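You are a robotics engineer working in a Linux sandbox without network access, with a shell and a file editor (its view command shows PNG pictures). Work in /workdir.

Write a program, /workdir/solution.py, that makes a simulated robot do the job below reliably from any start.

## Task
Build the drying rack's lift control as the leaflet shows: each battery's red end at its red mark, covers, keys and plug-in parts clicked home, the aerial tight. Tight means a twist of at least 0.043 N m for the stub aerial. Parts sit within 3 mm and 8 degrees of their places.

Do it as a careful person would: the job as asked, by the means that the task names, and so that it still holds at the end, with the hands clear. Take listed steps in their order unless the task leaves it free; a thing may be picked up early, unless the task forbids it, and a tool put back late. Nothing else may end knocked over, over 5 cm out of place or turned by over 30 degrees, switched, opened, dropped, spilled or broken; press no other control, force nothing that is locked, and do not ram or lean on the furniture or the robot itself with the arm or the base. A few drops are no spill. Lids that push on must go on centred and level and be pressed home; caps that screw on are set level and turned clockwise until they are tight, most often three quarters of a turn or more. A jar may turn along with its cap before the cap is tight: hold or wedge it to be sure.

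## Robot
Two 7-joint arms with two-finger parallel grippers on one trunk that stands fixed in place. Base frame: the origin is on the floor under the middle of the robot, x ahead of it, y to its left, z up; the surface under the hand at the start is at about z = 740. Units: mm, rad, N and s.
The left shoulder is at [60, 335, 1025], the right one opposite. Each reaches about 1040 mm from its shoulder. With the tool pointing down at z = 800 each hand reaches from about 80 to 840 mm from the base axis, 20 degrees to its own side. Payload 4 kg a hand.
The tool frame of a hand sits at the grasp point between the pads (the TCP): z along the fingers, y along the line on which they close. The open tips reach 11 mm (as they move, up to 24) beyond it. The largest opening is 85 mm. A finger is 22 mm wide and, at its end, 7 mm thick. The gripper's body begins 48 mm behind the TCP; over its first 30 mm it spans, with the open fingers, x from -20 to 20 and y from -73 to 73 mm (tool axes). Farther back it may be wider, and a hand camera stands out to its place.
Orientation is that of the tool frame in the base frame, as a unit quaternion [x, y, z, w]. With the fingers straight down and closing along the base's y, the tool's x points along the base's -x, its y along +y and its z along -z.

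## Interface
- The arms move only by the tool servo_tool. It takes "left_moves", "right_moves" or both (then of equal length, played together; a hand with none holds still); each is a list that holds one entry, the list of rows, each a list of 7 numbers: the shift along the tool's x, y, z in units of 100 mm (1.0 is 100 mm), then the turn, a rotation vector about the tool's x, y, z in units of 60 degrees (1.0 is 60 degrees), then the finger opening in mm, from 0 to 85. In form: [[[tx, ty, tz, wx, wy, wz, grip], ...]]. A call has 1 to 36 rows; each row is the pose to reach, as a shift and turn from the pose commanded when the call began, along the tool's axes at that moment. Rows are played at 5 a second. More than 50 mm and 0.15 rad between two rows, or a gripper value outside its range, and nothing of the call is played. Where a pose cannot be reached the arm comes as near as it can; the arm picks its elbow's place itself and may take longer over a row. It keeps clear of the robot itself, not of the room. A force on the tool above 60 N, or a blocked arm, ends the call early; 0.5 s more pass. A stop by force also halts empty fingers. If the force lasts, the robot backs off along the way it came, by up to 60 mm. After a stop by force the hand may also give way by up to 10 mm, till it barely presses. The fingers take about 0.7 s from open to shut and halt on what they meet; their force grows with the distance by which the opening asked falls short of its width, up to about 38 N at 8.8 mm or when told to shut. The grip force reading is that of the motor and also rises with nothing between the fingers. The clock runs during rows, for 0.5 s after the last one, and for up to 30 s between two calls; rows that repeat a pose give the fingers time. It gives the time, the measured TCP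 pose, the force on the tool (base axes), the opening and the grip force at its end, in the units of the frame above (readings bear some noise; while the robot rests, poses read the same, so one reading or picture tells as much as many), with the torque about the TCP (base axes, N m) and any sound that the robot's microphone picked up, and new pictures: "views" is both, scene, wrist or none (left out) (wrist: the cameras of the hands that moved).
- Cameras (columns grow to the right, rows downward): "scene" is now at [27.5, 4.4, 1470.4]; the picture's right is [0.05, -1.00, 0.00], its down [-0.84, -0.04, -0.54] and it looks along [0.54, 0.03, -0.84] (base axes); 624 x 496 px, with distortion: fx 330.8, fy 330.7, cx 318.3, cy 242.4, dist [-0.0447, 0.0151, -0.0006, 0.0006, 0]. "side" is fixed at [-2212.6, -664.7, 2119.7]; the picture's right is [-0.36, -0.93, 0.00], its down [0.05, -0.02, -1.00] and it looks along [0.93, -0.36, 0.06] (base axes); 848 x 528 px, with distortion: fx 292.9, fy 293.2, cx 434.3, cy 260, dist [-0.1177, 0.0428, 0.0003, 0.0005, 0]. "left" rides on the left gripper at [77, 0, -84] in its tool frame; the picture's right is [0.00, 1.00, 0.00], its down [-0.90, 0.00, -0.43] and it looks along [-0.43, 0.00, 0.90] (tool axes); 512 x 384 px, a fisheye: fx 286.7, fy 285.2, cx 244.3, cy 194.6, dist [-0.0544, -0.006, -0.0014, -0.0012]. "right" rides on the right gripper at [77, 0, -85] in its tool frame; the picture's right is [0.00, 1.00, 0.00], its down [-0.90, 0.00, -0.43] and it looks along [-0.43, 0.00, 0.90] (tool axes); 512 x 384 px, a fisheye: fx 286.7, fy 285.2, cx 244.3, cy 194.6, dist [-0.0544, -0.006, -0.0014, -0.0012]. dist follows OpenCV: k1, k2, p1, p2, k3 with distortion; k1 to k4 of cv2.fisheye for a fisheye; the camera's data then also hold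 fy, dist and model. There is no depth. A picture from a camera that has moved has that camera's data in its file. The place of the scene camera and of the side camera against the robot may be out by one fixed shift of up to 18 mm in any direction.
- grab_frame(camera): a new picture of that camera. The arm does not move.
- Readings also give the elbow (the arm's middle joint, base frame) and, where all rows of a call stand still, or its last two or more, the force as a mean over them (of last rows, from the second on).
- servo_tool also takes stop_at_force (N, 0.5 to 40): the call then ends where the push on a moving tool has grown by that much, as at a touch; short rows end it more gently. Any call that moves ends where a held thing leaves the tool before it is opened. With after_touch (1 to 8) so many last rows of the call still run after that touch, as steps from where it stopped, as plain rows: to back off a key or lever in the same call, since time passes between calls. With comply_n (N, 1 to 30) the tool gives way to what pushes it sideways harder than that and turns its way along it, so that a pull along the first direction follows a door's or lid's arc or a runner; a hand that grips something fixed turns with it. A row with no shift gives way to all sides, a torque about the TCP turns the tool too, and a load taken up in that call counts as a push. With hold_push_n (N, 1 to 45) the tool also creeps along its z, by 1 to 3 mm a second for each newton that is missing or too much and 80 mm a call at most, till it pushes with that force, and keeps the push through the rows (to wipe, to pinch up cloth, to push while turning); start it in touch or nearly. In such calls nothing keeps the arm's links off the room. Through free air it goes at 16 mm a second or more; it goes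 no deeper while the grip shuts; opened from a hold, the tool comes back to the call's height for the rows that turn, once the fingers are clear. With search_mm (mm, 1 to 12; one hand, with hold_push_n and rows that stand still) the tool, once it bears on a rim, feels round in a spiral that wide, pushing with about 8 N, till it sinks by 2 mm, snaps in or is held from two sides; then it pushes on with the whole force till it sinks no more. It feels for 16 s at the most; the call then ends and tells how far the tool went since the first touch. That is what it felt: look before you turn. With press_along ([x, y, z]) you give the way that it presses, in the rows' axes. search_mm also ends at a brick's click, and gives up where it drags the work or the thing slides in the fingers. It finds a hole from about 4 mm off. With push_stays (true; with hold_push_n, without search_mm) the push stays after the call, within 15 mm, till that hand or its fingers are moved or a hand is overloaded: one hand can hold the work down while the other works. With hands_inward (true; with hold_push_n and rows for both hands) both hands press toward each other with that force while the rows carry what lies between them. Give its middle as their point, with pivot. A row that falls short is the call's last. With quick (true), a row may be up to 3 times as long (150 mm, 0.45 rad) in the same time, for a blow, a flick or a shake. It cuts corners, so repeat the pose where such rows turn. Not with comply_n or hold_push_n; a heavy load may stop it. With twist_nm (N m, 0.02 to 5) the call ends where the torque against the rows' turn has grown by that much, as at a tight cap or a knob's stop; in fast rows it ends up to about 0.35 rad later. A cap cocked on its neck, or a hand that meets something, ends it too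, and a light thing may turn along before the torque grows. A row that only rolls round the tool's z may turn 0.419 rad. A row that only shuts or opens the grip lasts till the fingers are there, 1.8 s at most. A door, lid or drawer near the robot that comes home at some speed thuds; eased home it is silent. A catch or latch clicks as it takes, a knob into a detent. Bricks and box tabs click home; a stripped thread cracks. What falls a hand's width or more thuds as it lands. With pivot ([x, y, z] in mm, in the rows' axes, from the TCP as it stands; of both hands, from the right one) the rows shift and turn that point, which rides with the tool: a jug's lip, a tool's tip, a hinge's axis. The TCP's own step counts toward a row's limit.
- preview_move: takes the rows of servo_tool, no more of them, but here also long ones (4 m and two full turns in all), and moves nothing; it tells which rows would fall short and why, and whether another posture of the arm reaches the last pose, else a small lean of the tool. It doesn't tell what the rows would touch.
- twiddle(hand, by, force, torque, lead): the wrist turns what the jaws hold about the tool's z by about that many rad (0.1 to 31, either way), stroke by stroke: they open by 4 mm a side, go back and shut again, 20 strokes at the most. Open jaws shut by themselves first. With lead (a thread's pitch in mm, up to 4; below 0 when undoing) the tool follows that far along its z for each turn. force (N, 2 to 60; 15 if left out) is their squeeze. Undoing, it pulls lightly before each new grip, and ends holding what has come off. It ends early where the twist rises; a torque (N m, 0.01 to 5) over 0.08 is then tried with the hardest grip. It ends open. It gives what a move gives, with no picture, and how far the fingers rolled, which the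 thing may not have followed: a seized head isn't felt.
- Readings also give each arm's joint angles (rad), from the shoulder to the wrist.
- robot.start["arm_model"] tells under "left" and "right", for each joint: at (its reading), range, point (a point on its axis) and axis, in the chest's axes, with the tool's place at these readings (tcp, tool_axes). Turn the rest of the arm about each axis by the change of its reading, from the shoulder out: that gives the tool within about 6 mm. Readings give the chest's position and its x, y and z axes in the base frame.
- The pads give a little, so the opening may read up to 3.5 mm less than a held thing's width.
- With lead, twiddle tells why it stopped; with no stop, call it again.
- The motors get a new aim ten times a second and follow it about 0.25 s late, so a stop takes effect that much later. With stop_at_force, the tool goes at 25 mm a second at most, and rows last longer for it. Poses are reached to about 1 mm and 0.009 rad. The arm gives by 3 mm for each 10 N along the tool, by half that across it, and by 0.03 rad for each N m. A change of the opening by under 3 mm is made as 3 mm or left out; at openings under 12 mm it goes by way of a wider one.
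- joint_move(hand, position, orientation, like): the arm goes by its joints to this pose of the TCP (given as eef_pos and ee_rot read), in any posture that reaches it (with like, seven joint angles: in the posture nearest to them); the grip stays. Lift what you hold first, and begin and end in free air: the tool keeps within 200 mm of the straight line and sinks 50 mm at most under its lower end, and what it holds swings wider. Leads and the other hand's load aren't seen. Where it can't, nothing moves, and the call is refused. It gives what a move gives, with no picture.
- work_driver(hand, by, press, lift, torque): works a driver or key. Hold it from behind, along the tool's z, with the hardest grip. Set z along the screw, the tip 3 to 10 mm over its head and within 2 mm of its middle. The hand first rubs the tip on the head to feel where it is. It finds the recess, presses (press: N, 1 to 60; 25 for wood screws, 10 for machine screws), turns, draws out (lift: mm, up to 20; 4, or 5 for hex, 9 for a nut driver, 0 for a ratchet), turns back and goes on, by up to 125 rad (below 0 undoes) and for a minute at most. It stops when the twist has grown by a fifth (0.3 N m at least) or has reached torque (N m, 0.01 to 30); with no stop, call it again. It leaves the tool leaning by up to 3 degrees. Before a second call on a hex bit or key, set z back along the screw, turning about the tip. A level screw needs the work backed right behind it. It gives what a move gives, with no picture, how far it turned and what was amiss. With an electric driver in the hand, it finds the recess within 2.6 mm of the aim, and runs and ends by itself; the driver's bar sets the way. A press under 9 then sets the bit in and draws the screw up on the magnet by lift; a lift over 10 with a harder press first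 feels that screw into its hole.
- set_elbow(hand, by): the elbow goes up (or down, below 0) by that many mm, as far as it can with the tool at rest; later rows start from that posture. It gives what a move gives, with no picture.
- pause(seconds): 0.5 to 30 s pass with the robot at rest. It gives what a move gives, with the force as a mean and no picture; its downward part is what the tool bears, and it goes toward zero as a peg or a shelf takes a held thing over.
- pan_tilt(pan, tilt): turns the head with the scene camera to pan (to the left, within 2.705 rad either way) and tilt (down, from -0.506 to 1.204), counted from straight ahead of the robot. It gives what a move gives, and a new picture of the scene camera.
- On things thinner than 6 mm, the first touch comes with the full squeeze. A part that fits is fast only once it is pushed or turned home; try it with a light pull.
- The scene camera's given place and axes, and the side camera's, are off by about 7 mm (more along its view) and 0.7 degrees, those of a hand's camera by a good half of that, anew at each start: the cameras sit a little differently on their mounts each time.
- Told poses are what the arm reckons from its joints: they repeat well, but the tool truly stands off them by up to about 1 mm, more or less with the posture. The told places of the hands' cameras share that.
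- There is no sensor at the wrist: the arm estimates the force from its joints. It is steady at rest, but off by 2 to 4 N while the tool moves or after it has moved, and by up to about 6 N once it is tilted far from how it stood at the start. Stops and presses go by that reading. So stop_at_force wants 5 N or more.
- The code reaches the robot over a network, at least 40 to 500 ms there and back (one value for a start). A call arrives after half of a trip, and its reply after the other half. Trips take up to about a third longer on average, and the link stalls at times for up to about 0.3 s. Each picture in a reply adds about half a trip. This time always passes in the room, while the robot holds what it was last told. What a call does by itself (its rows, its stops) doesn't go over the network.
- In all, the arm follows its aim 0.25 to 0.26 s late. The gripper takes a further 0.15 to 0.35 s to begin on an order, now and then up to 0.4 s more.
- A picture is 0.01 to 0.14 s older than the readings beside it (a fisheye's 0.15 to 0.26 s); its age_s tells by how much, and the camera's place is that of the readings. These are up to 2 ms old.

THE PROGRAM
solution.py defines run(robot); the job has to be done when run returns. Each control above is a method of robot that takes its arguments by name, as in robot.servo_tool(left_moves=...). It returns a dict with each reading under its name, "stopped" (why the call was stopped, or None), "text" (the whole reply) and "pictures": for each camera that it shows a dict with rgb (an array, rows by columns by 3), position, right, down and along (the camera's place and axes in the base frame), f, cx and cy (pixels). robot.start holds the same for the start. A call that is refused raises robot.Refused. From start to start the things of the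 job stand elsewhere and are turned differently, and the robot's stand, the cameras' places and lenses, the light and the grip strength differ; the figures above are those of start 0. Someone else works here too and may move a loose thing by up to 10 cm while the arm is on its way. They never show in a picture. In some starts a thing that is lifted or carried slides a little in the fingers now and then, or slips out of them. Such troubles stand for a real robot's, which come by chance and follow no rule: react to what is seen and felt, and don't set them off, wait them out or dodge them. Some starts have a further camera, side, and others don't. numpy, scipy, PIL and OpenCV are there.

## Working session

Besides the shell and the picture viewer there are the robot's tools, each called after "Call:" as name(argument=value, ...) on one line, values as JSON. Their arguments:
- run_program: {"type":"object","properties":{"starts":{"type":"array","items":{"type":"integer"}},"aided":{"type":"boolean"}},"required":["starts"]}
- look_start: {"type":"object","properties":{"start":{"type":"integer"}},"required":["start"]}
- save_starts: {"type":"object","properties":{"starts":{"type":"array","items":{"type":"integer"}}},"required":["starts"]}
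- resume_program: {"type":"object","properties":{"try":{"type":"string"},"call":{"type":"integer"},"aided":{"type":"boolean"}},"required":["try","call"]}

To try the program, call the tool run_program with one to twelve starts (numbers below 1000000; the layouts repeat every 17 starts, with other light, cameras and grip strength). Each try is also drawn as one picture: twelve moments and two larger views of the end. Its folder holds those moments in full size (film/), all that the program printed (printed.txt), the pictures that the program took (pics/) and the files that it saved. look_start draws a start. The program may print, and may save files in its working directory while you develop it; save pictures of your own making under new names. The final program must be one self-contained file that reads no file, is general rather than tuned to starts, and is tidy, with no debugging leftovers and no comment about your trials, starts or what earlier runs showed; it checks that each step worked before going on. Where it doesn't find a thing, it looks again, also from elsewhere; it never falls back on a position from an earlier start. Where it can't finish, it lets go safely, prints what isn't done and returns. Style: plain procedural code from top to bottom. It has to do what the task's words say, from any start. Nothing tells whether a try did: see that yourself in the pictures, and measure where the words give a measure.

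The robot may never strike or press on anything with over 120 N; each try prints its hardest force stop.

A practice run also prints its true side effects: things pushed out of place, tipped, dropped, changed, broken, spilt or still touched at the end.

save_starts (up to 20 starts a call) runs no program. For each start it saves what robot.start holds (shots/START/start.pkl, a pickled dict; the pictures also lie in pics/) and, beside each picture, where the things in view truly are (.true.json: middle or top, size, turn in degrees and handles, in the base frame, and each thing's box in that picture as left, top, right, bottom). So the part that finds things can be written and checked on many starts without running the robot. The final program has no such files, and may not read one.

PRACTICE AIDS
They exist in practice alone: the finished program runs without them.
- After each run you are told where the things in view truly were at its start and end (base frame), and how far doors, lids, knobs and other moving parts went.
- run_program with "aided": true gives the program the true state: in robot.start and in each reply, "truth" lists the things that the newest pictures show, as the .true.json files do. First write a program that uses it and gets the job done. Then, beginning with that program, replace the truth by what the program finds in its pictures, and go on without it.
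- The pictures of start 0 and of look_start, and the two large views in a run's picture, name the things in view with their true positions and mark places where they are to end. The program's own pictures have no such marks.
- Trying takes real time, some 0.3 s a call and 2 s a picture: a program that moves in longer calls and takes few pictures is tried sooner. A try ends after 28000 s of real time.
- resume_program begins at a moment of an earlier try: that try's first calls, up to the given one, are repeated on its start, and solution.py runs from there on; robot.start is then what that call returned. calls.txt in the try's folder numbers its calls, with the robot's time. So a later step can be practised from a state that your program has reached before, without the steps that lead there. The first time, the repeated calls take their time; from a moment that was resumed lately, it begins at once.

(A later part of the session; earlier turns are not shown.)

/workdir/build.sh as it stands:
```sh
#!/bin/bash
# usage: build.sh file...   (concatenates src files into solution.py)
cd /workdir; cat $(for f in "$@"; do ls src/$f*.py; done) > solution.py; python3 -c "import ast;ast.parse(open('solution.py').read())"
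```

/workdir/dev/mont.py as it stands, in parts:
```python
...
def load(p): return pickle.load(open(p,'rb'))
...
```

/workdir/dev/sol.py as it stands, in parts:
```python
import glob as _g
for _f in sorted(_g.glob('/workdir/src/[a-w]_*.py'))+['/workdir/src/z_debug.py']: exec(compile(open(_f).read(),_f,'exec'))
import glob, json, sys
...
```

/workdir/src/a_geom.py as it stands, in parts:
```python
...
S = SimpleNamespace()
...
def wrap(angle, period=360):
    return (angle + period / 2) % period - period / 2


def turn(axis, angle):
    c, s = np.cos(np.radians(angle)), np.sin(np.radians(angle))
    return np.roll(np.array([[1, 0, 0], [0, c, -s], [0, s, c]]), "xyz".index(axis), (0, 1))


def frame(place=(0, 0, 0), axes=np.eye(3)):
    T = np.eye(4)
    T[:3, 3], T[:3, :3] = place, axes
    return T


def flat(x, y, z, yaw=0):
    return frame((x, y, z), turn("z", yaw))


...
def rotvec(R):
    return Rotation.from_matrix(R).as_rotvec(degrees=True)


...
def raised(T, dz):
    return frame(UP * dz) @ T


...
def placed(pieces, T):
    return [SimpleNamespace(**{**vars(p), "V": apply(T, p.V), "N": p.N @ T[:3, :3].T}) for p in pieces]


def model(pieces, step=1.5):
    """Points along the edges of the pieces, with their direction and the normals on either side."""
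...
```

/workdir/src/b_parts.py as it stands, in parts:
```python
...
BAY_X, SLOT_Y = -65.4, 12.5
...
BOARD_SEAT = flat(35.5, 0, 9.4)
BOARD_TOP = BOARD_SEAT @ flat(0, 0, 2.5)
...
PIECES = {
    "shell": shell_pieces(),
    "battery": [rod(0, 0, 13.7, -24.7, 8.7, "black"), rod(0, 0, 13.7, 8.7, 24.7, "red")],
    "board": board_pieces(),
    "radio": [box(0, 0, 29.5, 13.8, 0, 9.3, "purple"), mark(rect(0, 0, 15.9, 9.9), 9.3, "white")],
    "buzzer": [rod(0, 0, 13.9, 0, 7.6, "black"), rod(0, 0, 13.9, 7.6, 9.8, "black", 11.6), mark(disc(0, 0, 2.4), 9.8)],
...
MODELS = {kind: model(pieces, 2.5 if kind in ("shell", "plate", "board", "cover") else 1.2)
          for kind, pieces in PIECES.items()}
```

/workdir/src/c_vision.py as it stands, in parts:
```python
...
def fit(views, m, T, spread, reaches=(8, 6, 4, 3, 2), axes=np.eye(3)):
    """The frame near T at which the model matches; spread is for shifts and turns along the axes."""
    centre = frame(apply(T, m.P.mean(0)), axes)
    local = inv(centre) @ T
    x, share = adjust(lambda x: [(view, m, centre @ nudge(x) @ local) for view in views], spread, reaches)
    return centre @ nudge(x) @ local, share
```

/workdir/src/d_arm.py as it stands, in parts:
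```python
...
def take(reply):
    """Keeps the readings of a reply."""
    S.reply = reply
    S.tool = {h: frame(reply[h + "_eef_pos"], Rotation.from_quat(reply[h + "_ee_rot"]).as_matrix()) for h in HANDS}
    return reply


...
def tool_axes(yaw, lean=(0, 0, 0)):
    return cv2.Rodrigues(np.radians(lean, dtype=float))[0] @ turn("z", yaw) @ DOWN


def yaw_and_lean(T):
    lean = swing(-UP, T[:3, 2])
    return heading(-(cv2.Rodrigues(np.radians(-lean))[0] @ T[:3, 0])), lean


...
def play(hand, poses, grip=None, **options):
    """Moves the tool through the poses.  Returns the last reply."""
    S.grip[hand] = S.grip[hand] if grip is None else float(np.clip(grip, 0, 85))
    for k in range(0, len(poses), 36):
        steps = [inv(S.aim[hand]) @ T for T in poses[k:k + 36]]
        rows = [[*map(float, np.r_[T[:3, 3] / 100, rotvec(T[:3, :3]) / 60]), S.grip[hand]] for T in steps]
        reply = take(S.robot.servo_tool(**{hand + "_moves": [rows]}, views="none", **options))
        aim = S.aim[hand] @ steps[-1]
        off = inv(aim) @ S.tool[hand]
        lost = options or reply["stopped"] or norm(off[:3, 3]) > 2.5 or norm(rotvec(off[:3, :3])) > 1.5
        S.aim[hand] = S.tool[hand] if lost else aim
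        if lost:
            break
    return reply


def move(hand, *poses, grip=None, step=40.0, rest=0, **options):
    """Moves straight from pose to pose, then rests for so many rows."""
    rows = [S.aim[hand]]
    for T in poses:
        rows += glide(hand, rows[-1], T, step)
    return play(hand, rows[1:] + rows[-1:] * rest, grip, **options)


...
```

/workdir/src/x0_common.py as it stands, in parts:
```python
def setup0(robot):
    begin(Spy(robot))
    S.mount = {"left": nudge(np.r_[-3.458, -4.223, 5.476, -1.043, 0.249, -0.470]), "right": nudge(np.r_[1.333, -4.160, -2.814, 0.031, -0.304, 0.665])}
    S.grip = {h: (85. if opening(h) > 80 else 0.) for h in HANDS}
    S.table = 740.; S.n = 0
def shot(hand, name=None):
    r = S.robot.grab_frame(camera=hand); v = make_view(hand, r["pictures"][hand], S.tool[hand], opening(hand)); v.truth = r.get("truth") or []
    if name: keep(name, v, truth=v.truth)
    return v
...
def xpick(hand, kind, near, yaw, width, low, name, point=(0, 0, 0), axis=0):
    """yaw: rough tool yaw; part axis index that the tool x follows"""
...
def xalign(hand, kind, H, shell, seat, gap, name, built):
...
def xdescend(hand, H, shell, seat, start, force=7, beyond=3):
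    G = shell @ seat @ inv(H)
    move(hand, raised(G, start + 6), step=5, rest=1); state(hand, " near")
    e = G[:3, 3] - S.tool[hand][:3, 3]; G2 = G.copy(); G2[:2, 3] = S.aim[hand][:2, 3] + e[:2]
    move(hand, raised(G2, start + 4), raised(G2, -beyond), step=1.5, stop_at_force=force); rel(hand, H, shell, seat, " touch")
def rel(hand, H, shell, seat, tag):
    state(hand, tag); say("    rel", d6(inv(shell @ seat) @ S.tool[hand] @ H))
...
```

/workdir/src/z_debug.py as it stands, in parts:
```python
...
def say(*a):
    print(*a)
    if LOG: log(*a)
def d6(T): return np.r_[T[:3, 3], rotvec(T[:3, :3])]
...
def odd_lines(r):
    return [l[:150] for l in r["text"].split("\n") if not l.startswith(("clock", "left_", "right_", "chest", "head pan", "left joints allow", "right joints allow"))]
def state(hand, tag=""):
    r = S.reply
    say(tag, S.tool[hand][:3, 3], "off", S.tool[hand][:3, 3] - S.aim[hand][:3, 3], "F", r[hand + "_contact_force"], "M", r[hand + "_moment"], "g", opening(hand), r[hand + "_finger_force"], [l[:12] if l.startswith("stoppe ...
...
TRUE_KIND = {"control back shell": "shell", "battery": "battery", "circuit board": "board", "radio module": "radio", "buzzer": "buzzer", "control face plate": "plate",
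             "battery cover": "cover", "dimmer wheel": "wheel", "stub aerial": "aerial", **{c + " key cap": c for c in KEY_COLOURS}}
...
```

```bash
cd /workdir; python3 -c "
import pickle
for f in ('006_start0/bat0_done','006_start0/bat0_pressed','006_start0/bat1_done','006_start0/bat1_pressed','007_start0/board_done','007_start0/radio_done'):
    print(f,pickle.load(open('runs/'+f+'.pkl','rb'))['tool'][:3,3])"; grep '^  #' runs/007_start0/log.txt | sed -n 1,50p | cut -c1-130
```

```text
006_start0/bat0_done [533.8  99.  808.3]
006_start0/bat0_pressed [532.6  99.8 812.5]
006_start0/bat1_done [551.6 114.6 809.3]
006_start0/bat1_pressed [552.9 115.  812.8]
007_start0/board_done [606.9  26.7 790.6]
007_start0/radio_done [612.8  40.4 809. ]
  #1 servo l 30  [326.7, 48.4, 813.9] F [0.3, 0.3, -0.5] g 63.1 el [221, 187, 1386] q7 0.14
  #2 grab_frame {'camera': 'left'}
  #3 servo l 2  [328.1, 47.8, 786.0] F [0.1, 1.9, 0.2] g 63.1 el [237, 170, 1371] q7 0.133
  #4 servo l 6  [327.5, 47.9, 760.8] F [0.3, 0.2, 1.0] g 63.1 el [250, 154, 1357] q7 0.124
  #5 servo l 7  [327.7, 47.6, 761.2] F [0.6, -0.6, 6.2] g 49.2 el [250, 155, 1357] q7 0.124
  #6 servo l 6  [327.8, 47.8, 821.1] F [-1.1, 0.1, 0.9] g 49.2 el [218, 192, 1389] q7 0.138
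  #7 grab_frame {'camera': 'left'}
  #8 servo l 11  [606.9, 27.9, 798.8] F [-1.1, 1.9, -1.7] g 49.2 el [370, 177, 1265] q7 0.351
  #9 grab_frame {'camera': 'left'}
  #10 servo l 5  [607.0, 26.5, 783.4] F [0.7, 0.0, -0.6] g 49.2 el [374, 173, 1257] q7 0.34
  #11 servo l 12 {'stop_at_force': 7} [607.4, 27.0, 771.6] F [2.0, 0.9, -0.2] g 49.2 el [378, 172, 1251] q7 0.34 stopped in row 12
  #12 servo l 8 {'hold_push_n': 10} [607.4, 26.9, 771.1] F [-2.0, 1.5, 9.4] g 49.2 el [379, 171, 1249] q7 0.342
  #13 servo l 8 {'hold_push_n': 20} [608.1, 26.6, 771.1] F [-5.3, 2.8, 19.1] g 49.2 el [379, 171, 1249] q7 0.342
  #14 servo l 8 {'hold_push_n': 30} [608.9, 26.2, 770.8] F [-8.1, 4.3, 28.6] g 49.2 el [379, 172, 1249] q7 0.342
  #15 servo l 5  [608.7, 26.4, 771.3] F [-0.6, 0.5, -0.9] g 54.0 el [379, 173, 1250] q7 0.342
  #16 servo l 4  [606.9, 26.7, 790.6] F [1.7, 0.4, 0.8] g 54.0 el [372, 176, 1261] q7 0.342
  #17 grab_frame {'camera': 'left'}
  #18 servo l 5  [608.5, 29.2, 787.5] F [1.8, 0.7, 0.3] g 4.3 el [374, 177, 1259] q7 0.346
  #19 servo l 11 {'stop_at_force': 7} [608.7, 28.7, 787.5] F [1.3, 0.2, -0.2] g 4.3 el [375, 176, 1258] q7 0.346 stopped in row 5 
  #20 servo l 8 {'hold_push_n': 20} [609.1, 28.1, 787.2] F [-5.2, 4.0, 18.8] g 4.3 el [375, 175, 1257] q7 0.339
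  #21 servo l 8 {'hold_push_n': 40} [610.3, 27.3, 784.7] F [-11.6, 6.9, 38.9] g 4.3 el [375, 174, 1256] q7 0.335
  #22 servo l 3  [609.2, 28.3, 787.4] F [-0.8, 1.6, 0.6] g 4.3 el [375, 176, 1258] q7 0.342
  #23 servo l 12  [442.8, -130.3, 814.4] F [-0.7, 0.4, -0.7] g 28.1 el [259, 67, 1286] q7 -0.702
  #24 grab_frame {'camera': 'left'}
  #25 servo l 2  [442.0, -129.7, 791.5] F [-1.7, 0.2, 0.9] g 28.1 el [263, 61, 1276] q7 -0.712
  #26 servo l 6  [442.3, -129.3, 766.2] F [0.0, 0.3, 1.1] g 28.1 el [269, 54, 1264] q7 -0.71
  #27 servo l 7  [442.3, -129.3, 766.4] F [0.1, 0.4, 1.4] g 13.9 el [269, 54, 1264] q7 -0.71
  #28 servo l 6  [442.1, -129.8, 826.2] F [-1.0, 0.2, -2.5] g 13.9 el [256, 70, 1292] q7 -0.719
  #29 grab_frame {'camera': 'left'}
  #30 servo l 11  [611.0, 41.5, 805.3] F [-0.1, 2.0, 0.3] g 13.9 el [375, 188, 1265] q7 0.363
  #31 grab_frame {'camera': 'left'}
  #32 servo l 5  [612.7, 41.0, 797.7] F [-3.6, 0.3, 13.0] g 13.9 el [379, 188, 1260] q7 0.382
  #33 servo l 16 {'stop_at_force': 7} [612.9, 41.3, 797.8] F [0.4, 0.9, 0.9] g 13.9 el [378, 188, 1261] q7 0.38 stopped in row 5 (
  #34 servo l 8 {'hold_push_n': 10} [613.2, 40.8, 797.8] F [-0.8, 1.8, 9.1] g 13.9 el [378, 187, 1260] q7 0.377
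  #35 servo l 8 {'hold_push_n': 20} [614.1, 40.3, 797.7] F [-3.8, 3.8, 19.2] g 13.9 el [379, 187, 1260] q7 0.38
  #36 servo l 8 {'hold_push_n': 30} [615.5, 40.1, 790.2] F [-7.7, 4.9, 30.2] g 13.9 el [381, 188, 1256] q7 0.384
  #37 servo l 5  [615.9, 39.8, 791.0] F [-0.3, 0.1, -0.4] g 18.7 el [381, 188, 1257] q7 0.384
  #38 servo l 4  [612.8, 40.4, 809.0] F [1.5, 0.0, 0.0] g 18.5 el [375, 188, 1265] q7 0.377
  #39 grab_frame {'camera': 'left'}
  #40 servo l 5  [612.0, 41.2, 797.2] F [-0.1, -0.2, -0.7] g 0.0 el [378, 186, 1260] q7 0.375
  #41 servo l 11 {'stop_at_force': 7} [612.2, 41.2, 793.1] F [0.0, 1.0, 1.2] g 0.0 el [379, 186, 1258] q7 0.375 stopped in row 7 (
  #42 servo l 8 {'hold_push_n': 20} [613.0, 40.9, 792.7] F [-6.6, 5.0, 19.8] g 0.0 el [379, 187, 1259] q7 0.377
  #43 servo l 8 {'hold_push_n': 40} [613.6, 40.3, 792.4] F [-12.9, 9.1, 39.8] g 0.0 el [379, 188, 1259] q7 0.377
  #44 servo l 3  [612.3, 40.4, 795.4] F [0.1, 1.1, -0.9] g 0.0 el [378, 186, 1259] q7 0.374
  #45 servo l 11  [385.2, -52.3, 814.7] F [0.4, 0.6, -1.4] g 28.1 el [256, 135, 1342] q7 -0.026
  #46 grab_frame {'camera': 'left'}
  #47 servo l 2  [385.6, -52.5, 791.9] F [-0.3, 0.0, 0.3] g 28.1 el [264, 126, 1331] q7 -0.031
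  #48 servo l 6  [385.2, -52.3, 766.8] F [0.7, -0.9, -0.2] g 28.1 el [273, 115, 1318] q7 -0.035
  #49 servo l 7  [385.3, -52.3, 766.8] F [0.7, -1.1, 0.0] g 13.9 el [273, 115, 1318] q7 -0.035
  #50 servo l 6  [385.7, -52.7, 826.9] F [0.6, -1.2, 0.3] g 13.9 el [253, 140, 1347] q7 -0.028
```

```bash
cd /workdir; cat > src/x1_exp.py <<'E'
def retreat(h, dz):
    z = S.tool[h][2, 3]
    move(h, raised(S.aim[h], dz), rest=2); say("   retreat", dz, round(S.tool[h][2, 3] - z, 1)); S.aim[h] = S.tool[h]
def shove(h, n):
    move(h, raised(S.aim[h], -4 - n * .45), step=1.5, stop_at_force=n)
def run(robot):
    setup0(robot)
    h = "left"; S.grip[h] = 54.
    retreat(h, 70)
    built = list(PIECES["shell"])
    for side in (1, -1): built += placed(PIECES["battery"], frame([BAY_X, side * SLOT_Y, 15], turn("y", 90 * side)))
    built += placed(PIECES['board'], BOARD_SEAT); shell = flat(585, 54, 740, -51)
    for kind, near, yaw, width, low, seat, start, top in (
            ("radio", [442, -130], 174, 13.8, 2.5, BOARD_TOP @ flat(-8, 12.5, 0), 6, 9.3),
            ("buzzer", [385, -53], 128, 13.9, 2.5, BOARD_TOP @ flat(21, 12.5, 0), 6, 9.8)):
        H = xpick(h, kind, near, yaw, width, low, kind, axis=None if kind == "buzzer" else 0)
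        if kind == "buzzer": seat = seat @ flat(0, 0, 0, wrap(180 - yaw_and_lean(inv(H))[0]))
        H, shell = xalign(h, kind, H, shell, seat, 28, kind, built)
        xdescend(h, H, shell, seat, start)
        for n in (10, 20, 30):
            shove(h, n); rel(h, H, shell, seat, " push%d" % n)
        move(h, S.aim[h], grip=width + 5, rest=4); state(h, " open")
        retreat(h, 40); v = shot(h, kind + "_done"); say([t for t in v.truth if TRUE_KIND.get(t["name"]) == kind])
        built += placed(PIECES[kind], seat)
    v = shot(h, "end")
E
./build.sh a_ b_ c_ d_ z_ x0 x1
```

```text
(no output)
```

Call:
resume_program(try="007_start0", call=64, aided=true)

```text
start 0: the program ran to its end; ended at 193 s after 36 calls; force stops 0; side effects: none; picture: runs/008_start0/film.png
truly, at the start (base frame, mm): control back shell middle [583.0, 55.0, 748.0], turned -52.0 degrees; battery middle [371.0, 180.0, 747.0], turned 112.0 degrees; battery middle [501.0, 151.0, 747.0], turned 48.0 degrees; circuit board middle [327.0, 49.0, 753.0], turned -59.0 degrees; radio module middle [442.0, -130.0, 745.0], turned -6.0 degrees; buzzer middle [385.0, -53.0, 745.0], turned 7.0 degrees; control face plate middle [486.0, -63.0, 749.0], turned -39.0 degrees; battery cover middle [743.0, -134.0, 749.0], turned 75.0 degrees; dimmer wheel middle [598.0, -154.0, 747.0], turned 104.0 degrees; stub aerial middle [642.0, -104.0, 748.0], turned 97.0 degrees; green key cap middle [455.0, 63.0, 748.0], turned 70.0 degrees; red key cap middle [715.0, -35.0, 748.0], turned 31.0 degrees; blue key cap middle [541.0, -172.0, 748.0], turned -97.0 degrees; yellow key cap middle [564.0, -251.0, 748.0], turned -38.0 degrees; control leaflet middle [678.0, 140.0, 887.0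], turned -45.0 degrees; battery rest middle [444.0, 189.0, 743.0], turned -45.0 degrees
truly, at the end (base frame, mm): control back shell middle [588.0, 52.0, 748.0], turned -51.0 degrees; battery middle [557.0, 110.0, 755.0], turned -51.0 degrees; battery middle [538.0, 95.0, 755.0], turned 129.0 degrees; circuit board middle [609.0, 25.0, 763.0], turned -51.0 degrees; radio module middle [614.0, 39.0, 758.0], turned -51.0 degrees; buzzer middle [632.0, 16.0, 758.0], turned 9.0 degrees; control face plate middle [486.0, -63.0, 749.0], turned -39.0 degrees; battery cover middle [743.0, -134.0, 749.0], turned 75.0 degrees; dimmer wheel middle [598.0, -154.0, 747.0], turned 104.0 degrees; stub aerial middle [642.0, -104.0, 748.0], turned 97.0 degrees; green key cap middle [455.0, 63.0, 748.0], turned 70.0 degrees; red key cap middle [715.0, -35.0, 748.0], turned 31.0 degrees; blue key cap middle [541.0, -172.0, 748.0], turned -97.0 degrees; yellow key cap middle [564.0, -251.0, 748.0], turned -38.0 degrees; control leaflet middle [678.0, 140.0, 887.0], turned -45.0 degrees; battery rest middle [444.0, 189.0, 743.0], turned -45.0 degrees
5.02  54.27 740.33  -0.09   0.52 -50.44] 0.6641779
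 near [610.6  41.9 789.6] off [-1.17 -0.42 -0.49] F [0.5, -0.4, 1.7] M [0.05, 0.09, 0.04] g 13.9 37.5 []
 touch [612.6  42.1 780.5] off [0. 0. 0.] F [-0.8, 0.7, 2.4] M [-0.05, -0.07, 0.12] g 13.9 37.5 ['stopped in r']
    rel [0.62 0.52 2.41 0.06 0.13 0.21]
 push10 [612.9  41.9 780.5] off [0. 0. 0.] F [-1.1, 0.1, 2.3] M [0.06, -0.06, 0.1] g 13.9 37.7 ['stopped in r']
    rel [0.97 0.63 2.41 0.06 0.13 0.21]
 push20 [613.3  41.7 780.3] off [0. 0. 0.] F [-5.8, 2.5, 20.0] M [0.21, 0.08, 0.09] g 13.9 38.2 []
    rel [ 1.5   0.92  2.22  0.31 -0.13  0.22]
 push30 [614.5  40.5 778.3] off [0. 0. 0.] F [-13.5, 6.6, 42.1] M [0.12, 0.18, 0.08] g 13.9 37.7 ['heard: snap']
    rel [ 3.53  1.13  0.26  0.39 -0.85  0.11]
 open [614.8  40.5 778.6] off [0.3 0.  0.3] F [0.3, 0.7, 0.1] M [-0.07, 0.11, 0.1] g 18.5 0.0 []
   retreat 40 11.2
[{'name': 'radio module', 'centre': [613.0, 39.0, 758.0], 'size': [30.0, 14.0, 10.0], 'yaw': -51.0, 'tilt': 0, 'foot_top_z': [753.0, 763.0]}]
buzzer fit [385.12 -52.99 739.97   0.01  -0.     6.77] 0.66723764
down [385.3 -53.2 766.6] off [ 0.18 -0.21 -0.32] F [1.3, 0.4, 1.0] M [-0.07, 0.18, 0.1] g 27.6 0.1 []
shut [385.3 -53.2 766.7] off [ 0.18 -0.21 -0.22] F [1.3, 0.4, 1.1] M [-0.06, 0.18, 0.1] g 13.9 37.8 []
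 held [ -0.21   0.16  26.73 156.48 -88.3    0.04] [-0.51 -0.55 -0.15  0.01  0.32  0.04] 0.50692475
 over [ 0.08 -0.51 -0.12 -0.23  0.15  0.05] 0.40182507
 shell [585.89  52.6  741.04   0.06   0.26 -50.75] 0.52529186
 near [631.8  17.5 791.5] off [ 0.1   0.08 -0.2 ] F [-0.9, -0.3, -0.3] M [-0.1, -0.2, 0.12] g 13.9 37.2 []
 touch [632.1  16.7 783.7] off [0. 0. 0.] F [-1.1, 1.0, 1.0] M [-0.27, -0.21, 0.07] g 13.9 37.6 ['stopped in r']
    rel [ 0.32 -0.67  4.    0.18 -0.09 -0.01]
 push10 [632.3  16.5 780.7] off [0. 0. 0.] F [-0.5, 0.4, 5.0] M [-0.11, -0.12, 0.05] g 13.9 37.6 []
    rel [ 0.6  -1.04  1.01 -0.11 -0.31 -0.12]
 push20 [632.8  16.4 779.8] off [0. 0. 0.] F [0.4, -0.7, 3.8] M [0.11, 0.16, -0.06] g 13.9 37.5 ['heard: snap', 'stopped in r']
    rel [ 1.09 -1.21  0.11 -0.11 -0.31 -0.12]
 push30 [633.3  16.  779.6] off [0. 0. 0.] F [-6.1, 4.7, 24.7] M [-0.05, 0.14, -0.04] g 13.9 38.1 []
    rel [ 1.58 -1.59 -0.09  0.09 -0.44 -0.12]
 open [633.   16.1 779.7] off [-0.3  0.1  0.1] F [-0.5, -1.2, -0.4] M [0.07, -0.05, 0.01] g 18.7 0.1 []
   retreat 40 21.6
[{'name': 'buzzer', 'centre': [632.0, 16.0, 758.0], 'size': [14.0, 14.0, 10.0], 'yaw': 9.0, 'tilt': 0, 'foot_top_z': [753.0, 763.0]}]
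```

```bash
cd /workdir; python3 - <<'E'
s=open('src/d_arm.py').read()
s=s.replace('''lost = options or reply["stopped"] or norm(off[:3, 3]) > 2.5 or norm(rotvec(off[:3, :3])) > 1.5''','''lost = reply["stopped"] or (not options and (norm(off[:3, 3]) > 2.5 or norm(rotvec(off[:3, :3])) > 1.5))''')
open('src/d_arm.py','w').write(s)
s=open('src/x0_common.py').read()
s+='''
def retreat(h, dz):
    z = S.tool[h][2, 3]
    move(h, raised(S.aim[h], dz), rest=2); say("   retreat", dz, round(S.tool[h][2, 3] - z, 1)); S.aim[h] = S.tool[h]
def shove(h, n):
    return move(h, raised(S.aim[h], -10 - n), step=2, stop_at_force=n)
def underside(kind):
    a = S.aim["right"]
    move("right", raised(a, 120), frame([380, -60, 980], tool_axes(-10, (70, 0, 0))), rest=2)
    shot("left", kind + "_under"); move("right", raised(a, 120))
def base_built():
    built = list(PIECES["shell"])
    for side in (1, -1): built += placed(PIECES["battery"], frame([BAY_X, side * SLOT_Y, 15], turn("y", 90 * side)))
    return built + placed(PIECES['board'], BOARD_SEAT) + placed(PIECES['radio'], BOARD_TOP @ flat(-8, 12.5, 0)) + placed(PIECES['buzzer'], BOARD_TOP @ flat(21, 12.5, 0))
'''
open('src/x0_common.py','w').write(s)
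E
cat > src/x1_exp.py <<'E'
def run(robot):
    setup0(robot)
    h = "left"; S.grip[h] = 85.
    move(h, raised(S.aim[h], 100), frame([400, 150, 950], tool_axes(20)), frame([360, 60, 915], tool_axes(20, (-80, 0, 0))))
    S.robot.set_elbow(hand="left", by=100.); take(S.robot.pause(seconds=0.5)); S.aim[h] = S.tool[h]
    park = S.aim[h]
    built = base_built(); shell = flat(588, 52, 740, -51)
    h = "right"
    move(h, frame([500, -200, 950], tool_axes(-60)))
    for kind, near, yaw, width, low, seat, start, top in (
            ("cover", [743, -134], -105, 58, 6, flat(-65.5, 0, 9, 0), 6, 17.3),
            ("plate", [486, -63], -39, 58, 6, flat(35, 0, 9), 16, 17.3)):
        H = xpick(h, kind, near, yaw, width, low, kind)
        move("left", park); underside(kind); move("left", frame([330, 200, 1000], tool_axes(20, (-30, 0, 0))))
        if abs(yaw_and_lean(seat @ inv(H))[0]) > 90 and kind == "cover": seat = seat @ flat(0, 0, 0, 180)
        H, shell = xalign(h, kind, H, shell, seat, 30, kind, built)
        xdescend(h, H, shell, seat, start)
        for n in (12, 25, 40):
            r = shove(h, n); rel(h, H, shell, seat, " push%d" % n)
            if "snap" in r["text"]: break
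        move(h, S.aim[h], grip=width + 8, rest=4); state(h, " open")
        retreat(h, 50); v = shot(h, kind + "_done"); say([t for t in v.truth if TRUE_KIND.get(t["name"]) == kind])
        built += placed(PIECES[kind], seat)
        move(h, frame([500, -200, 900], tool_axes(-60)))
E
./build.sh a_ b_ c_ d_ z_ x0 x1; tail -3 runs/008_start0/calls.txt
```

```text
98 192.5 s servo_tool
99 192.7 s grab_frame
100 193.0 s grab_frame
```

Call:
resume_program(try="008_start0", call=98, aided=true)

```text
start 0: the program ran to its end; ended at 325 s after 52 calls; force stops 0; side effects: none; picture: runs/009_start0/film.png
truly, at the start (base frame, mm): control back shell middle [583.0, 55.0, 748.0], turned -52.0 degrees; battery middle [371.0, 180.0, 747.0], turned 112.0 degrees; battery middle [501.0, 151.0, 747.0], turned 48.0 degrees; circuit board middle [327.0, 49.0, 753.0], turned -59.0 degrees; radio module middle [442.0, -130.0, 745.0], turned -6.0 degrees; buzzer middle [385.0, -53.0, 745.0], turned 7.0 degrees; control face plate middle [486.0, -63.0, 749.0], turned -39.0 degrees; battery cover middle [743.0, -134.0, 749.0], turned 75.0 degrees; dimmer wheel middle [598.0, -154.0, 747.0], turned 104.0 degrees; stub aerial middle [642.0, -104.0, 748.0], turned 97.0 degrees; green key cap middle [455.0, 63.0, 748.0], turned 70.0 degrees; red key cap middle [715.0, -35.0, 748.0], turned 31.0 degrees; blue key cap middle [541.0, -172.0, 748.0], turned -97.0 degrees; yellow key cap middle [564.0, -251.0, 748.0], turned -38.0 degrees; control leaflet middle [678.0, 140.0, 887.0], turned -45.0 degrees; battery rest middle [444.0, 189.0, 743.0], turned -45.0 degrees
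truly, at the end (base frame, mm): control back shell middle [589.0, 51.0, 748.0], turned -51.0 degrees; circuit board middle [610.0, 24.0, 763.0], turned -51.0 degrees; radio module middle [615.0, 38.0, 758.0], turned -51.0 degrees; buzzer middle [633.0, 15.0, 758.0], turned 9.0 degrees; control face plate middle [611.0, 24.0, 759.0], turned -52.0 degrees; battery cover middle [548.0, 102.0, 759.0], turned 129.0 degrees; dimmer wheel middle [598.0, -154.0, 747.0], turned 104.0 degrees; stub aerial middle [642.0, -104.0, 748.0], turned 97.0 degrees; green key cap middle [455.0, 63.0, 748.0], turned 70.0 degrees; red key cap middle [715.0, -35.0, 748.0], turned 31.0 degrees; blue key cap middle [541.0, -172.0, 748.0], turned -97.0 degrees; yellow key cap middle [564.0, -251.0, 748.0], turned -38.0 degrees; board rest middle [378.0, 109.0, 744.0], turned -44.0 degrees; battery rest middle [444.0, 189.0, 743.0], turned -45.0 degrees; large gear middle [732.0, -265.0, 744.0], turned -45.0 degrees; cable drum middle [806.0, -191.0, 757.0], turned -45.0 degrees
', 'stops so far: 1', 'stopped in r']
    rel [-0.01 -0.67  2.12 -0.22 -0.01 -0.01]
 push25 [546.1 103.6 776. ] off [0. 0. 0.] F [1.0, 0.7, 2.8] M [-0.25, 0.08, 0.22] g 58.1 37.4 ['heard: snap', 'hardest press of base, trunk or arm so far: 38 N', 'stops so far: 1', 'stopped in r']
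    rel [-0.09 -0.07  0.53  0.3   0.24 -0.11]
 open [546.2 103.4 775.6] off [ 0.1 -0.2 -0.4] F [1.3, 1.1, 0.2] M [-0.12, 0.0, 0.06] g 66.0 0.1 ['hardest press of base, trunk or arm so far: 38 N', 'stops so far: 1']
   retreat 50 49.9
[{'name': 'battery cover', 'centre': [547.0, 103.0, 759.0], 'size': [69.0, 58.0, 18.0], 'yaw': 128.0, 'tilt': 0, 'foot_top_z': [750.0, 768.0]}]
plate fit [485.19 -63.09 740.7   -0.04   0.12 -39.04] 0.89134
down [485.4 -63.5 764.8] off [ 0.21 -0.41 -0.37] F [1.0, 0.2, 0.3] M [-0.03, -0.02, 0.24] g 72.0 0.1 ['hardest press of base, trunk or arm so far: 38 N', 'stops so far: 1']
shut [485.6 -63.3 765.2] off [ 0.41 -0.21  0.03] F [0.9, 0.4, 1.1] M [-0.07, 0.09, 0.24] g 58.1 37.4 ['hardest press of base, trunk or arm so far: 38 N', 'stops so far: 1']
 held [   0.61   -0.1    24.5     0.38 -179.54   -0.13] [-0.15  0.09 -0.45 -0.08  0.12  0.1 ] 0.769529
 over [ 0.17 -0.1   0.1  -0.14 -0.12 -0.07] 0.7810648
 shell [588.13  51.39 741.35   0.12  -0.13 -51.83] 0.8837835
 near [609.9  23.7 797.7] off [0.01 0.18 0.46] F [1.1, 1.0, -1.0] M [-0.13, 0.04, -0.01] g 58.1 37.6 ['hardest press of base, trunk or arm so far: 38 N', 'stops so far: 1']
 touch [610.3  23.8 776.7] off [0. 0. 0.] F [0.8, 0.0, 1.9] M [-0.11, 0.07, 0.02] g 58.1 38.2 ['hardest press of base, trunk or arm so far: 38 N', 'stops so far: 1', 'stopped in r']
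    rel [ 0.01  0.34  1.46 -0.36  0.06 -0.09]
 push12 [610.7  24.2 776.8] off [0. 0. 0.] F [0.7, 0.0, 2.2] M [-0.16, 0.24, 0.12] g 58.1 37.9 ['hardest press of base, trunk or arm so far: 38 N', 'stops so far: 1', 'stopped in r']
    rel [-0.05  1.02  1.56 -0.11  0.06 -0.09]
 push25 [610.2  23.3 775.5] off [0. 0. 0.] F [-0.1, -0.2, 3.0] M [-0.36, 0.3, 0.09] g 58.1 37.3 ['heard: snap', 'hardest press of base, trunk or arm so far: 38 N', 'stops so far: 1', 'stopped in r']
    rel [ 0.32 -0.    0.26 -0.26  0.11 -0.09]
 open [609.5  23.7 775.2] off [-0.7  0.4 -0.3] F [0.2, 1.3, 0.6] M [-0.26, -0.11, 0.03] g 66.5 0.2 ['hardest press of base, trunk or arm so far: 38 N', 'stops so far: 1']
   retreat 50 50.3
[{'name': 'control face plate', 'centre': [611.0, 24.0, 759.0], 'size': [130.0, 58.0, 18.0], 'yaw': -52.0, 'tilt': 0, 'foot_top_z': [750.0, 768.0]}]
```

```bash
cd /workdir; grep '^  #' runs/009_start0/log.txt | sed -n 1,30p | cut -c1-330; python3 -c "
import cv2,numpy as np,pickle
D='runs/009_start0/'
a=[cv2.resize(cv2.imread(D+n+'.jpg'),(800,600)) for n in ('cover_over','plate_over')]
a+=[cv2.resize((255*(pickle.load(open(D+n+'.pkl','rb'))['pic']['rgb'][...,::-1]/255.)**.6).astype(np.uint8),(800,600),interpolation=cv2.INTER_CUBIC) for n in ('cover_under','plate_under')]
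cv2.imwrite('/tmp/a.png',np.vstack([np.hstack(a[:2]),np.hstack(a[2:])]))"
```

```text
  #1 servo l 29  [376.8, 97.3, 928.8] F [1.7, -1.2, 2.6] g 85.2 el [250, 528, 1344] q7 2.862 the left upper arm leant on something, up to 50 N hardest press of base, trunk or arm so far: 38 N stops so far: 1 stopped in row 26 (left hand): the arm was blocked (upper arm on something outside); the commanded pose is now the measure
  #2 set_e l  {'hand': 'left', 'by': 100.0} [376.8, 97.4, 928.8] F [0.0, -1.5, -0.5] g 85.2 el [243, 506, 1360] q7 3.058 left hand out of reach, approached as far as the arm can: row 1 hardest press of base, trunk or arm so far: 38 N stops so far: 1
  #3 pause {'seconds': 0.5}
  #4 servo r 7  [499.9, -199.6, 951.1] F [1.5, 2.4, 0.0] g 85.2 el [253, -338, 1399] q7 1.607 hardest press of base, trunk or arm so far: 38 N stops so far: 1
  #5 servo r 11  [742.9, -132.8, 815.8] F [-0.1, -0.8, -0.6] g 72.5 el [448, -238, 1160] q7 0.991 hardest press of base, trunk or arm so far: 38 N stops so far: 1
  #6 grab_frame {'camera': 'right'}
  #7 servo r 2  [742.4, -133.0, 790.3] F [1.5, 1.0, 0.9] g 72.5 el [450, -239, 1153] q7 0.979 hardest press of base, trunk or arm so far: 38 N stops so far: 1
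  #8 servo r 6  [742.6, -132.8, 765.6] F [0.6, 1.7, 1.8] g 72.5 el [453, -238, 1143] q7 0.976 hardest press of base, trunk or arm so far: 38 N stops so far: 1
  #9 servo r 7  [742.7, -132.7, 766.0] F [0.5, 1.7, 1.8] g 58.1 el [453, -238, 1143] q7 0.976 hardest press of base, trunk or arm so far: 38 N stops so far: 1
  #10 servo r 6  [742.9, -132.0, 825.5] F [0.6, 0.9, -0.2] g 58.1 el [447, -237, 1160] q7 0.986 hardest press of base, trunk or arm so far: 38 N stops so far: 1
  #11 grab_frame {'camera': 'right'}
  #12 servo l 1  [376.8, 97.4, 928.9] F [0.5, -1.0, 2.7] g 85.2 el [243, 506, 1360] q7 3.058 hardest press of base, trunk or arm so far: 38 N stops so far: 1
  #13 servo r 36  [741.6, -133.1, 915.7] F [0.6, 2.0, -1.4] g 58.1 el [450, -225, 1143] q7 1.023 right hand out of reach, approached as far as the arm can: row 4 (row 4: joint 4 at its end (1 is at the shoulder); short by 31.0 mm and 0.0 rad) hardest press of base, trunk or arm so far: 38 N stops so far: 1
  #14 grab_frame {'camera': 'left'}
  #15 servo r 1  [740.1, -133.2, 924.4] F [1.1, 1.2, -0.7] g 58.1 el [448, -225, 1148] q7 1.023 right hand out of reach, approached as far as the arm can: row 1 (row 1: joint 4 at its end (1 is at the shoulder); short by 21.0 mm and 0.017 rad) hardest press of base, trunk or arm so far: 38 N stops so far: 1
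  #16 servo l 4  [330.2, 200.5, 999.1] F [0.2, -2.1, 1.0] g 85.2 el [85, 485, 1415] q7 2.658 hardest press of base, trunk or arm so far: 38 N stops so far: 1
  #17 servo r 13  [545.6, 103.8, 804.7] F [1.0, 0.7, 0.0] g 58.1 el [366, -131, 1233] q7 1.375 hardest press of base, trunk or arm so far: 38 N stops so far: 1
  #18 grab_frame {'camera': 'right'}
  #19 servo r 5  [546.0, 104.1, 787.2] F [0.7, 1.7, 0.7] g 58.1 el [368, -127, 1227] q7 1.358 hardest press of base, trunk or arm so far: 38 N stops so far: 1
  #20 servo r 11 {'stop_at_force': 7} [546.5, 103.7, 777.5] F [0.3, -0.7, 6.7] g 58.1 el [370, -125, 1222] q7 1.356 hardest press of base, trunk or arm so far: 38 N stops so far: 1
  #21 servo r 12 {'stop_at_force': 12} [546.4, 103.8, 777.6] F [1.5, 0.9, 2.9] g 58.1 el [371, -126, 1222] q7 1.356 hardest press of base, trunk or arm so far: 38 N stops so far: 1 stopped in row 6 (right hand): the force on the tool changed by as much as was asked; the commanded pose now lies on the row's line, as far along as 
  #22 servo r 18 {'stop_at_force': 25} [546.1, 103.6, 776.0] F [1.0, 0.7, 2.8] g 58.1 el [371, -124, 1220] q7 1.354 heard: snap hardest press of base, trunk or arm so far: 38 N stops so far: 1 stopped in row 11 (right hand): the force on the tool changed by as much as was asked; the commanded pose now lies on the row's line, as 
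  #23 servo r 5  [546.2, 103.4, 775.6] F [1.3, 1.1, 0.2] g 66.0 el [372, -126, 1221] q7 1.358 hardest press of base, trunk or arm so far: 38 N stops so far: 1
  #24 servo r 4  [546.5, 102.9, 825.5] F [0.7, 0.4, -0.7] g 66.0 el [362, -134, 1243] q7 1.367 hardest press of base, trunk or arm so far: 38 N stops so far: 1
  #25 grab_frame {'camera': 'right'}
  #26 servo r 8  [500.2, -200.9, 900.7] F [0.0, 0.7, -0.5] g 66.0 el [273, -330, 1388] q7 1.607 hardest press of base, trunk or arm so far: 38 N stops so far: 1
  #27 servo r 8  [486.1, -63.3, 814.9] F [0.7, 0.7, 0.3] g 72.0 el [335, -245, 1332] q7 1.602 hardest press of base, trunk or arm so far: 38 N stops so far: 1
  #28 grab_frame {'camera': 'right'}
  #29 servo r 2  [485.4, -63.3, 790.6] F [0.3, 1.2, -0.3] g 72.0 el [345, -238, 1320] q7 1.585 hardest press of base, trunk or arm so far: 38 N stops so far: 1
  #30 servo r 6  [485.4, -63.5, 764.8] F [1.0, 0.2, 0.3] g 72.0 el [356, -231, 1307] q7 1.567 hardest press of base, trunk or arm so far: 38 N stops so far: 1
```

View /tmp/a.png

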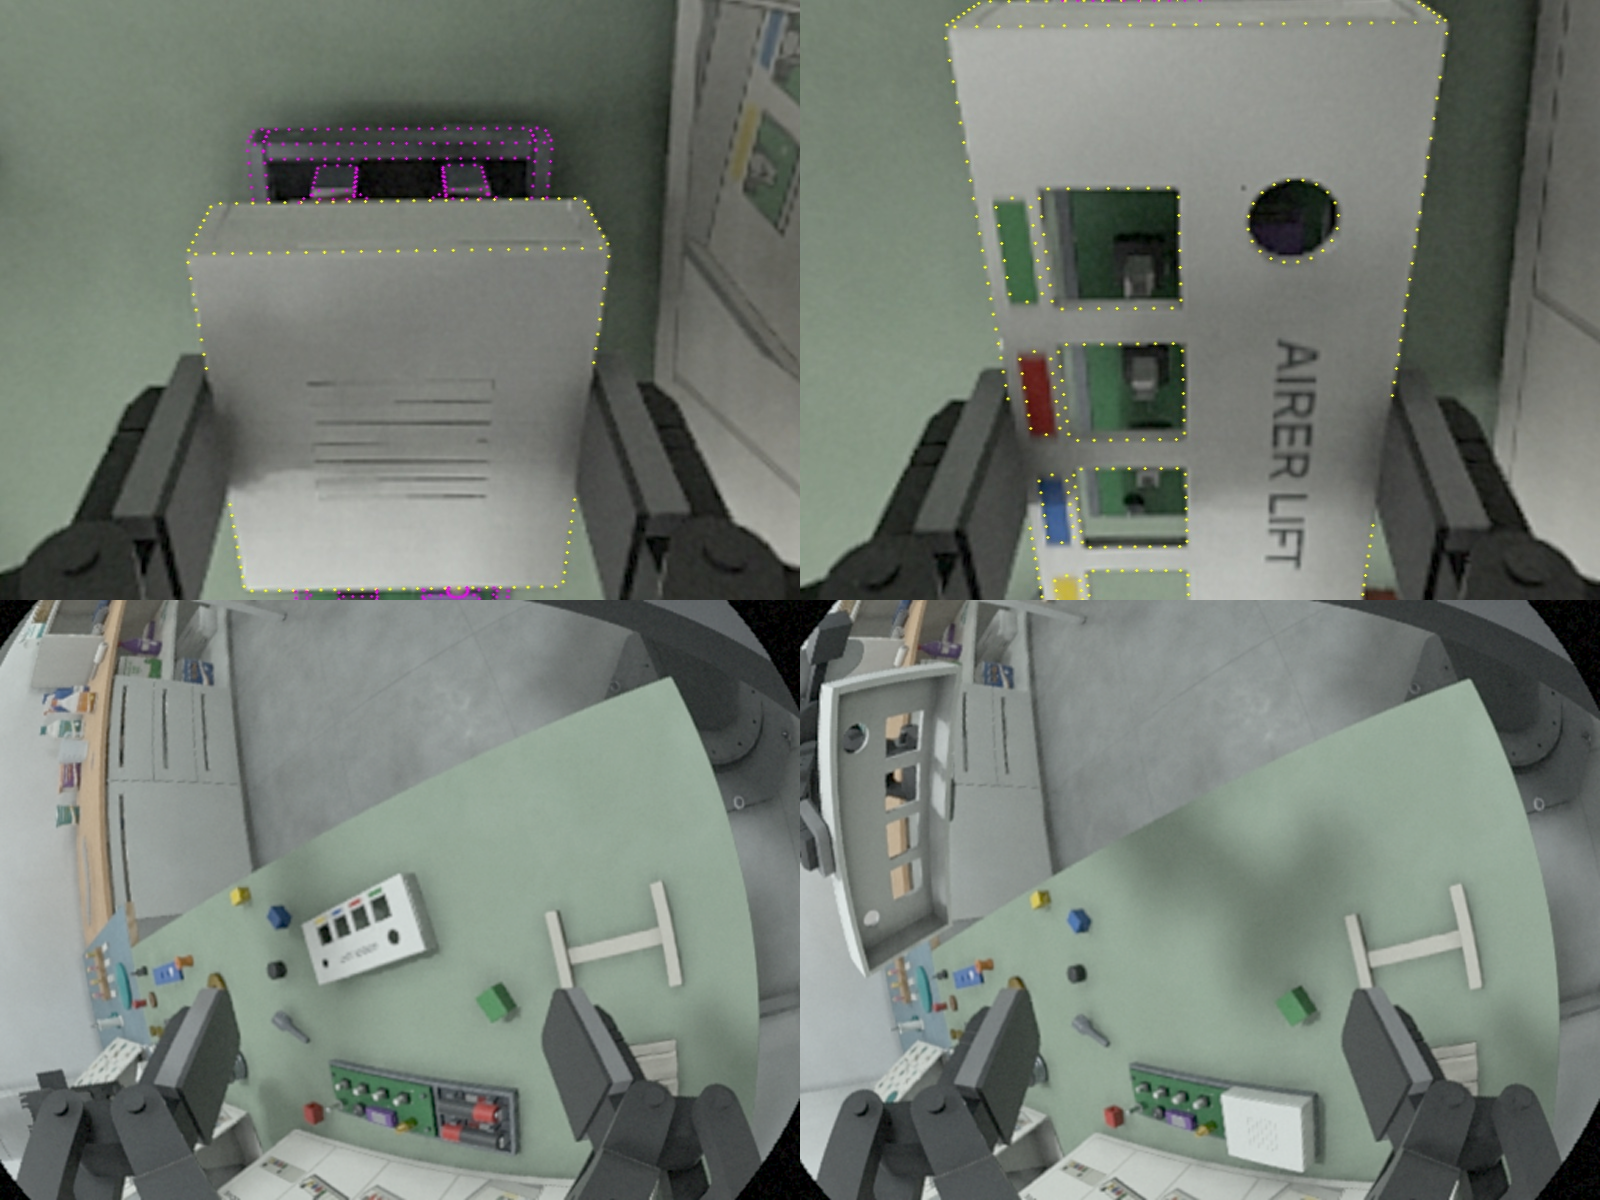

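```bash
cd /workdir; python3 - <<'E'
s=open('src/z_debug.py').read()
s=s.replace('"right joints allow"))','"right joints allow", "hardest", "stops so far"))')
open('src/z_debug.py','w').write(s)
s=open('src/x0_common.py').read()
s+='''
def tolerance(h, kind, H, shell, seat, built, start, offsets, force=10):
    m = model(built, 2.5)
    for dx, dy in offsets:
        G = shell @ seat @ inv(H)
        move(h, raised(S.aim[h], 10), raised(G, start + 8), step=8, rest=2)
        v = shot(h); T, q1 = fit([v], MODELS[kind], S.tool[h] @ H, [1, 1, .4, 1, 1, 1]); H = inv(S.tool[h]) @ T
        v.screens += placed(PIECES[kind], T); new, q = fit([v], m, shell, [3, 3, .1, .05, .05, 3]); moved = d6(inv(shell) @ new)[[0, 1, 5]]; shell = new
        want = shell @ seat @ frame((dx, dy, 0)) @ inv(H)
        move(h, raised(want, start + 4), step=2, rest=1)
        G2 = want.copy(); G2[:2, 3] = S.aim[h][:2, 3] + want[:2, 3] - S.tool[h][:2, 3]
        move(h, raised(G2, start + 1), step=1.5, rest=1); before = d6(inv(shell @ seat) @ S.tool[h] @ H)[:3]
        r = move(h, raised(G2, -15), step=1.5, stop_at_force=force)
        say(kind, (dx, dy), "shell moved", moved, "q %.2f %.2f" % (q1, q), "before", before, "after", d6(inv(shell @ seat) @ S.tool[h] @ H)[:3], "snap" in r["text"])
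    return H, shell
OFFS = [(0, 0), (.8, 0), (-.8, 0), (0, .8), (0, -.8), (1.5, 0), (-1.5, 0), (0, 1.5), (0, -1.5), (2.3, 0), (-2.3, 0), (0, 2.3), (0, -2.3)]
'''
open('src/x0_common.py','w').write(s)
E
cat > src/x1_exp.py <<'E'
def run(robot):
    setup0(robot)
    h = "left"; S.grip[h] = 54.
    retreat(h, 70)
    built = list(PIECES["shell"])
    for side in (1, -1): built += placed(PIECES["battery"], frame([BAY_X, side * SLOT_Y, 15], turn("y", 90 * side)))
    built += placed(PIECES['board'], BOARD_SEAT); shell = flat(585, 54, 740.5, -51)
    for kind, near, yaw, width, low, seat, start, top in (
            ("radio", [442, -130], 174, 13.8, 2.5, BOARD_TOP @ flat(-8, 12.5, 0), 6, 9.3),
            ("buzzer", [385, -53], 128, 13.9, 2.5, BOARD_TOP @ flat(21, 12.5, 0), 6, 9.8)):
        H = xpick(h, kind, near, yaw, width, low, kind, axis=None if kind == "buzzer" else 0)
        if kind == "buzzer": seat = seat @ flat(0, 0, 0, wrap(180 - yaw_and_lean(inv(H))[0]))
        H, shell = xalign(h, kind, H, shell, seat, 28, kind, built)
        H, shell = tolerance(h, kind, H, shell, seat, built, start, OFFS + [(0, 0)], 8)
        for n in (15, 20, 25, 30, 35, 40):
            r = shove(h, n); say(n, d6(inv(shell @ seat) @ S.tool[h] @ H)[:3], odd_lines(r)[:1])
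            if "snap" in r["text"]: break
        move(h, S.aim[h], grip=width + 5, rest=4)
        retreat(h, 40)
        built += placed(PIECES[kind], seat)
E
./build.sh a_ b_ c_ d_ z_ x0 x1
```

```text
(no output)
```

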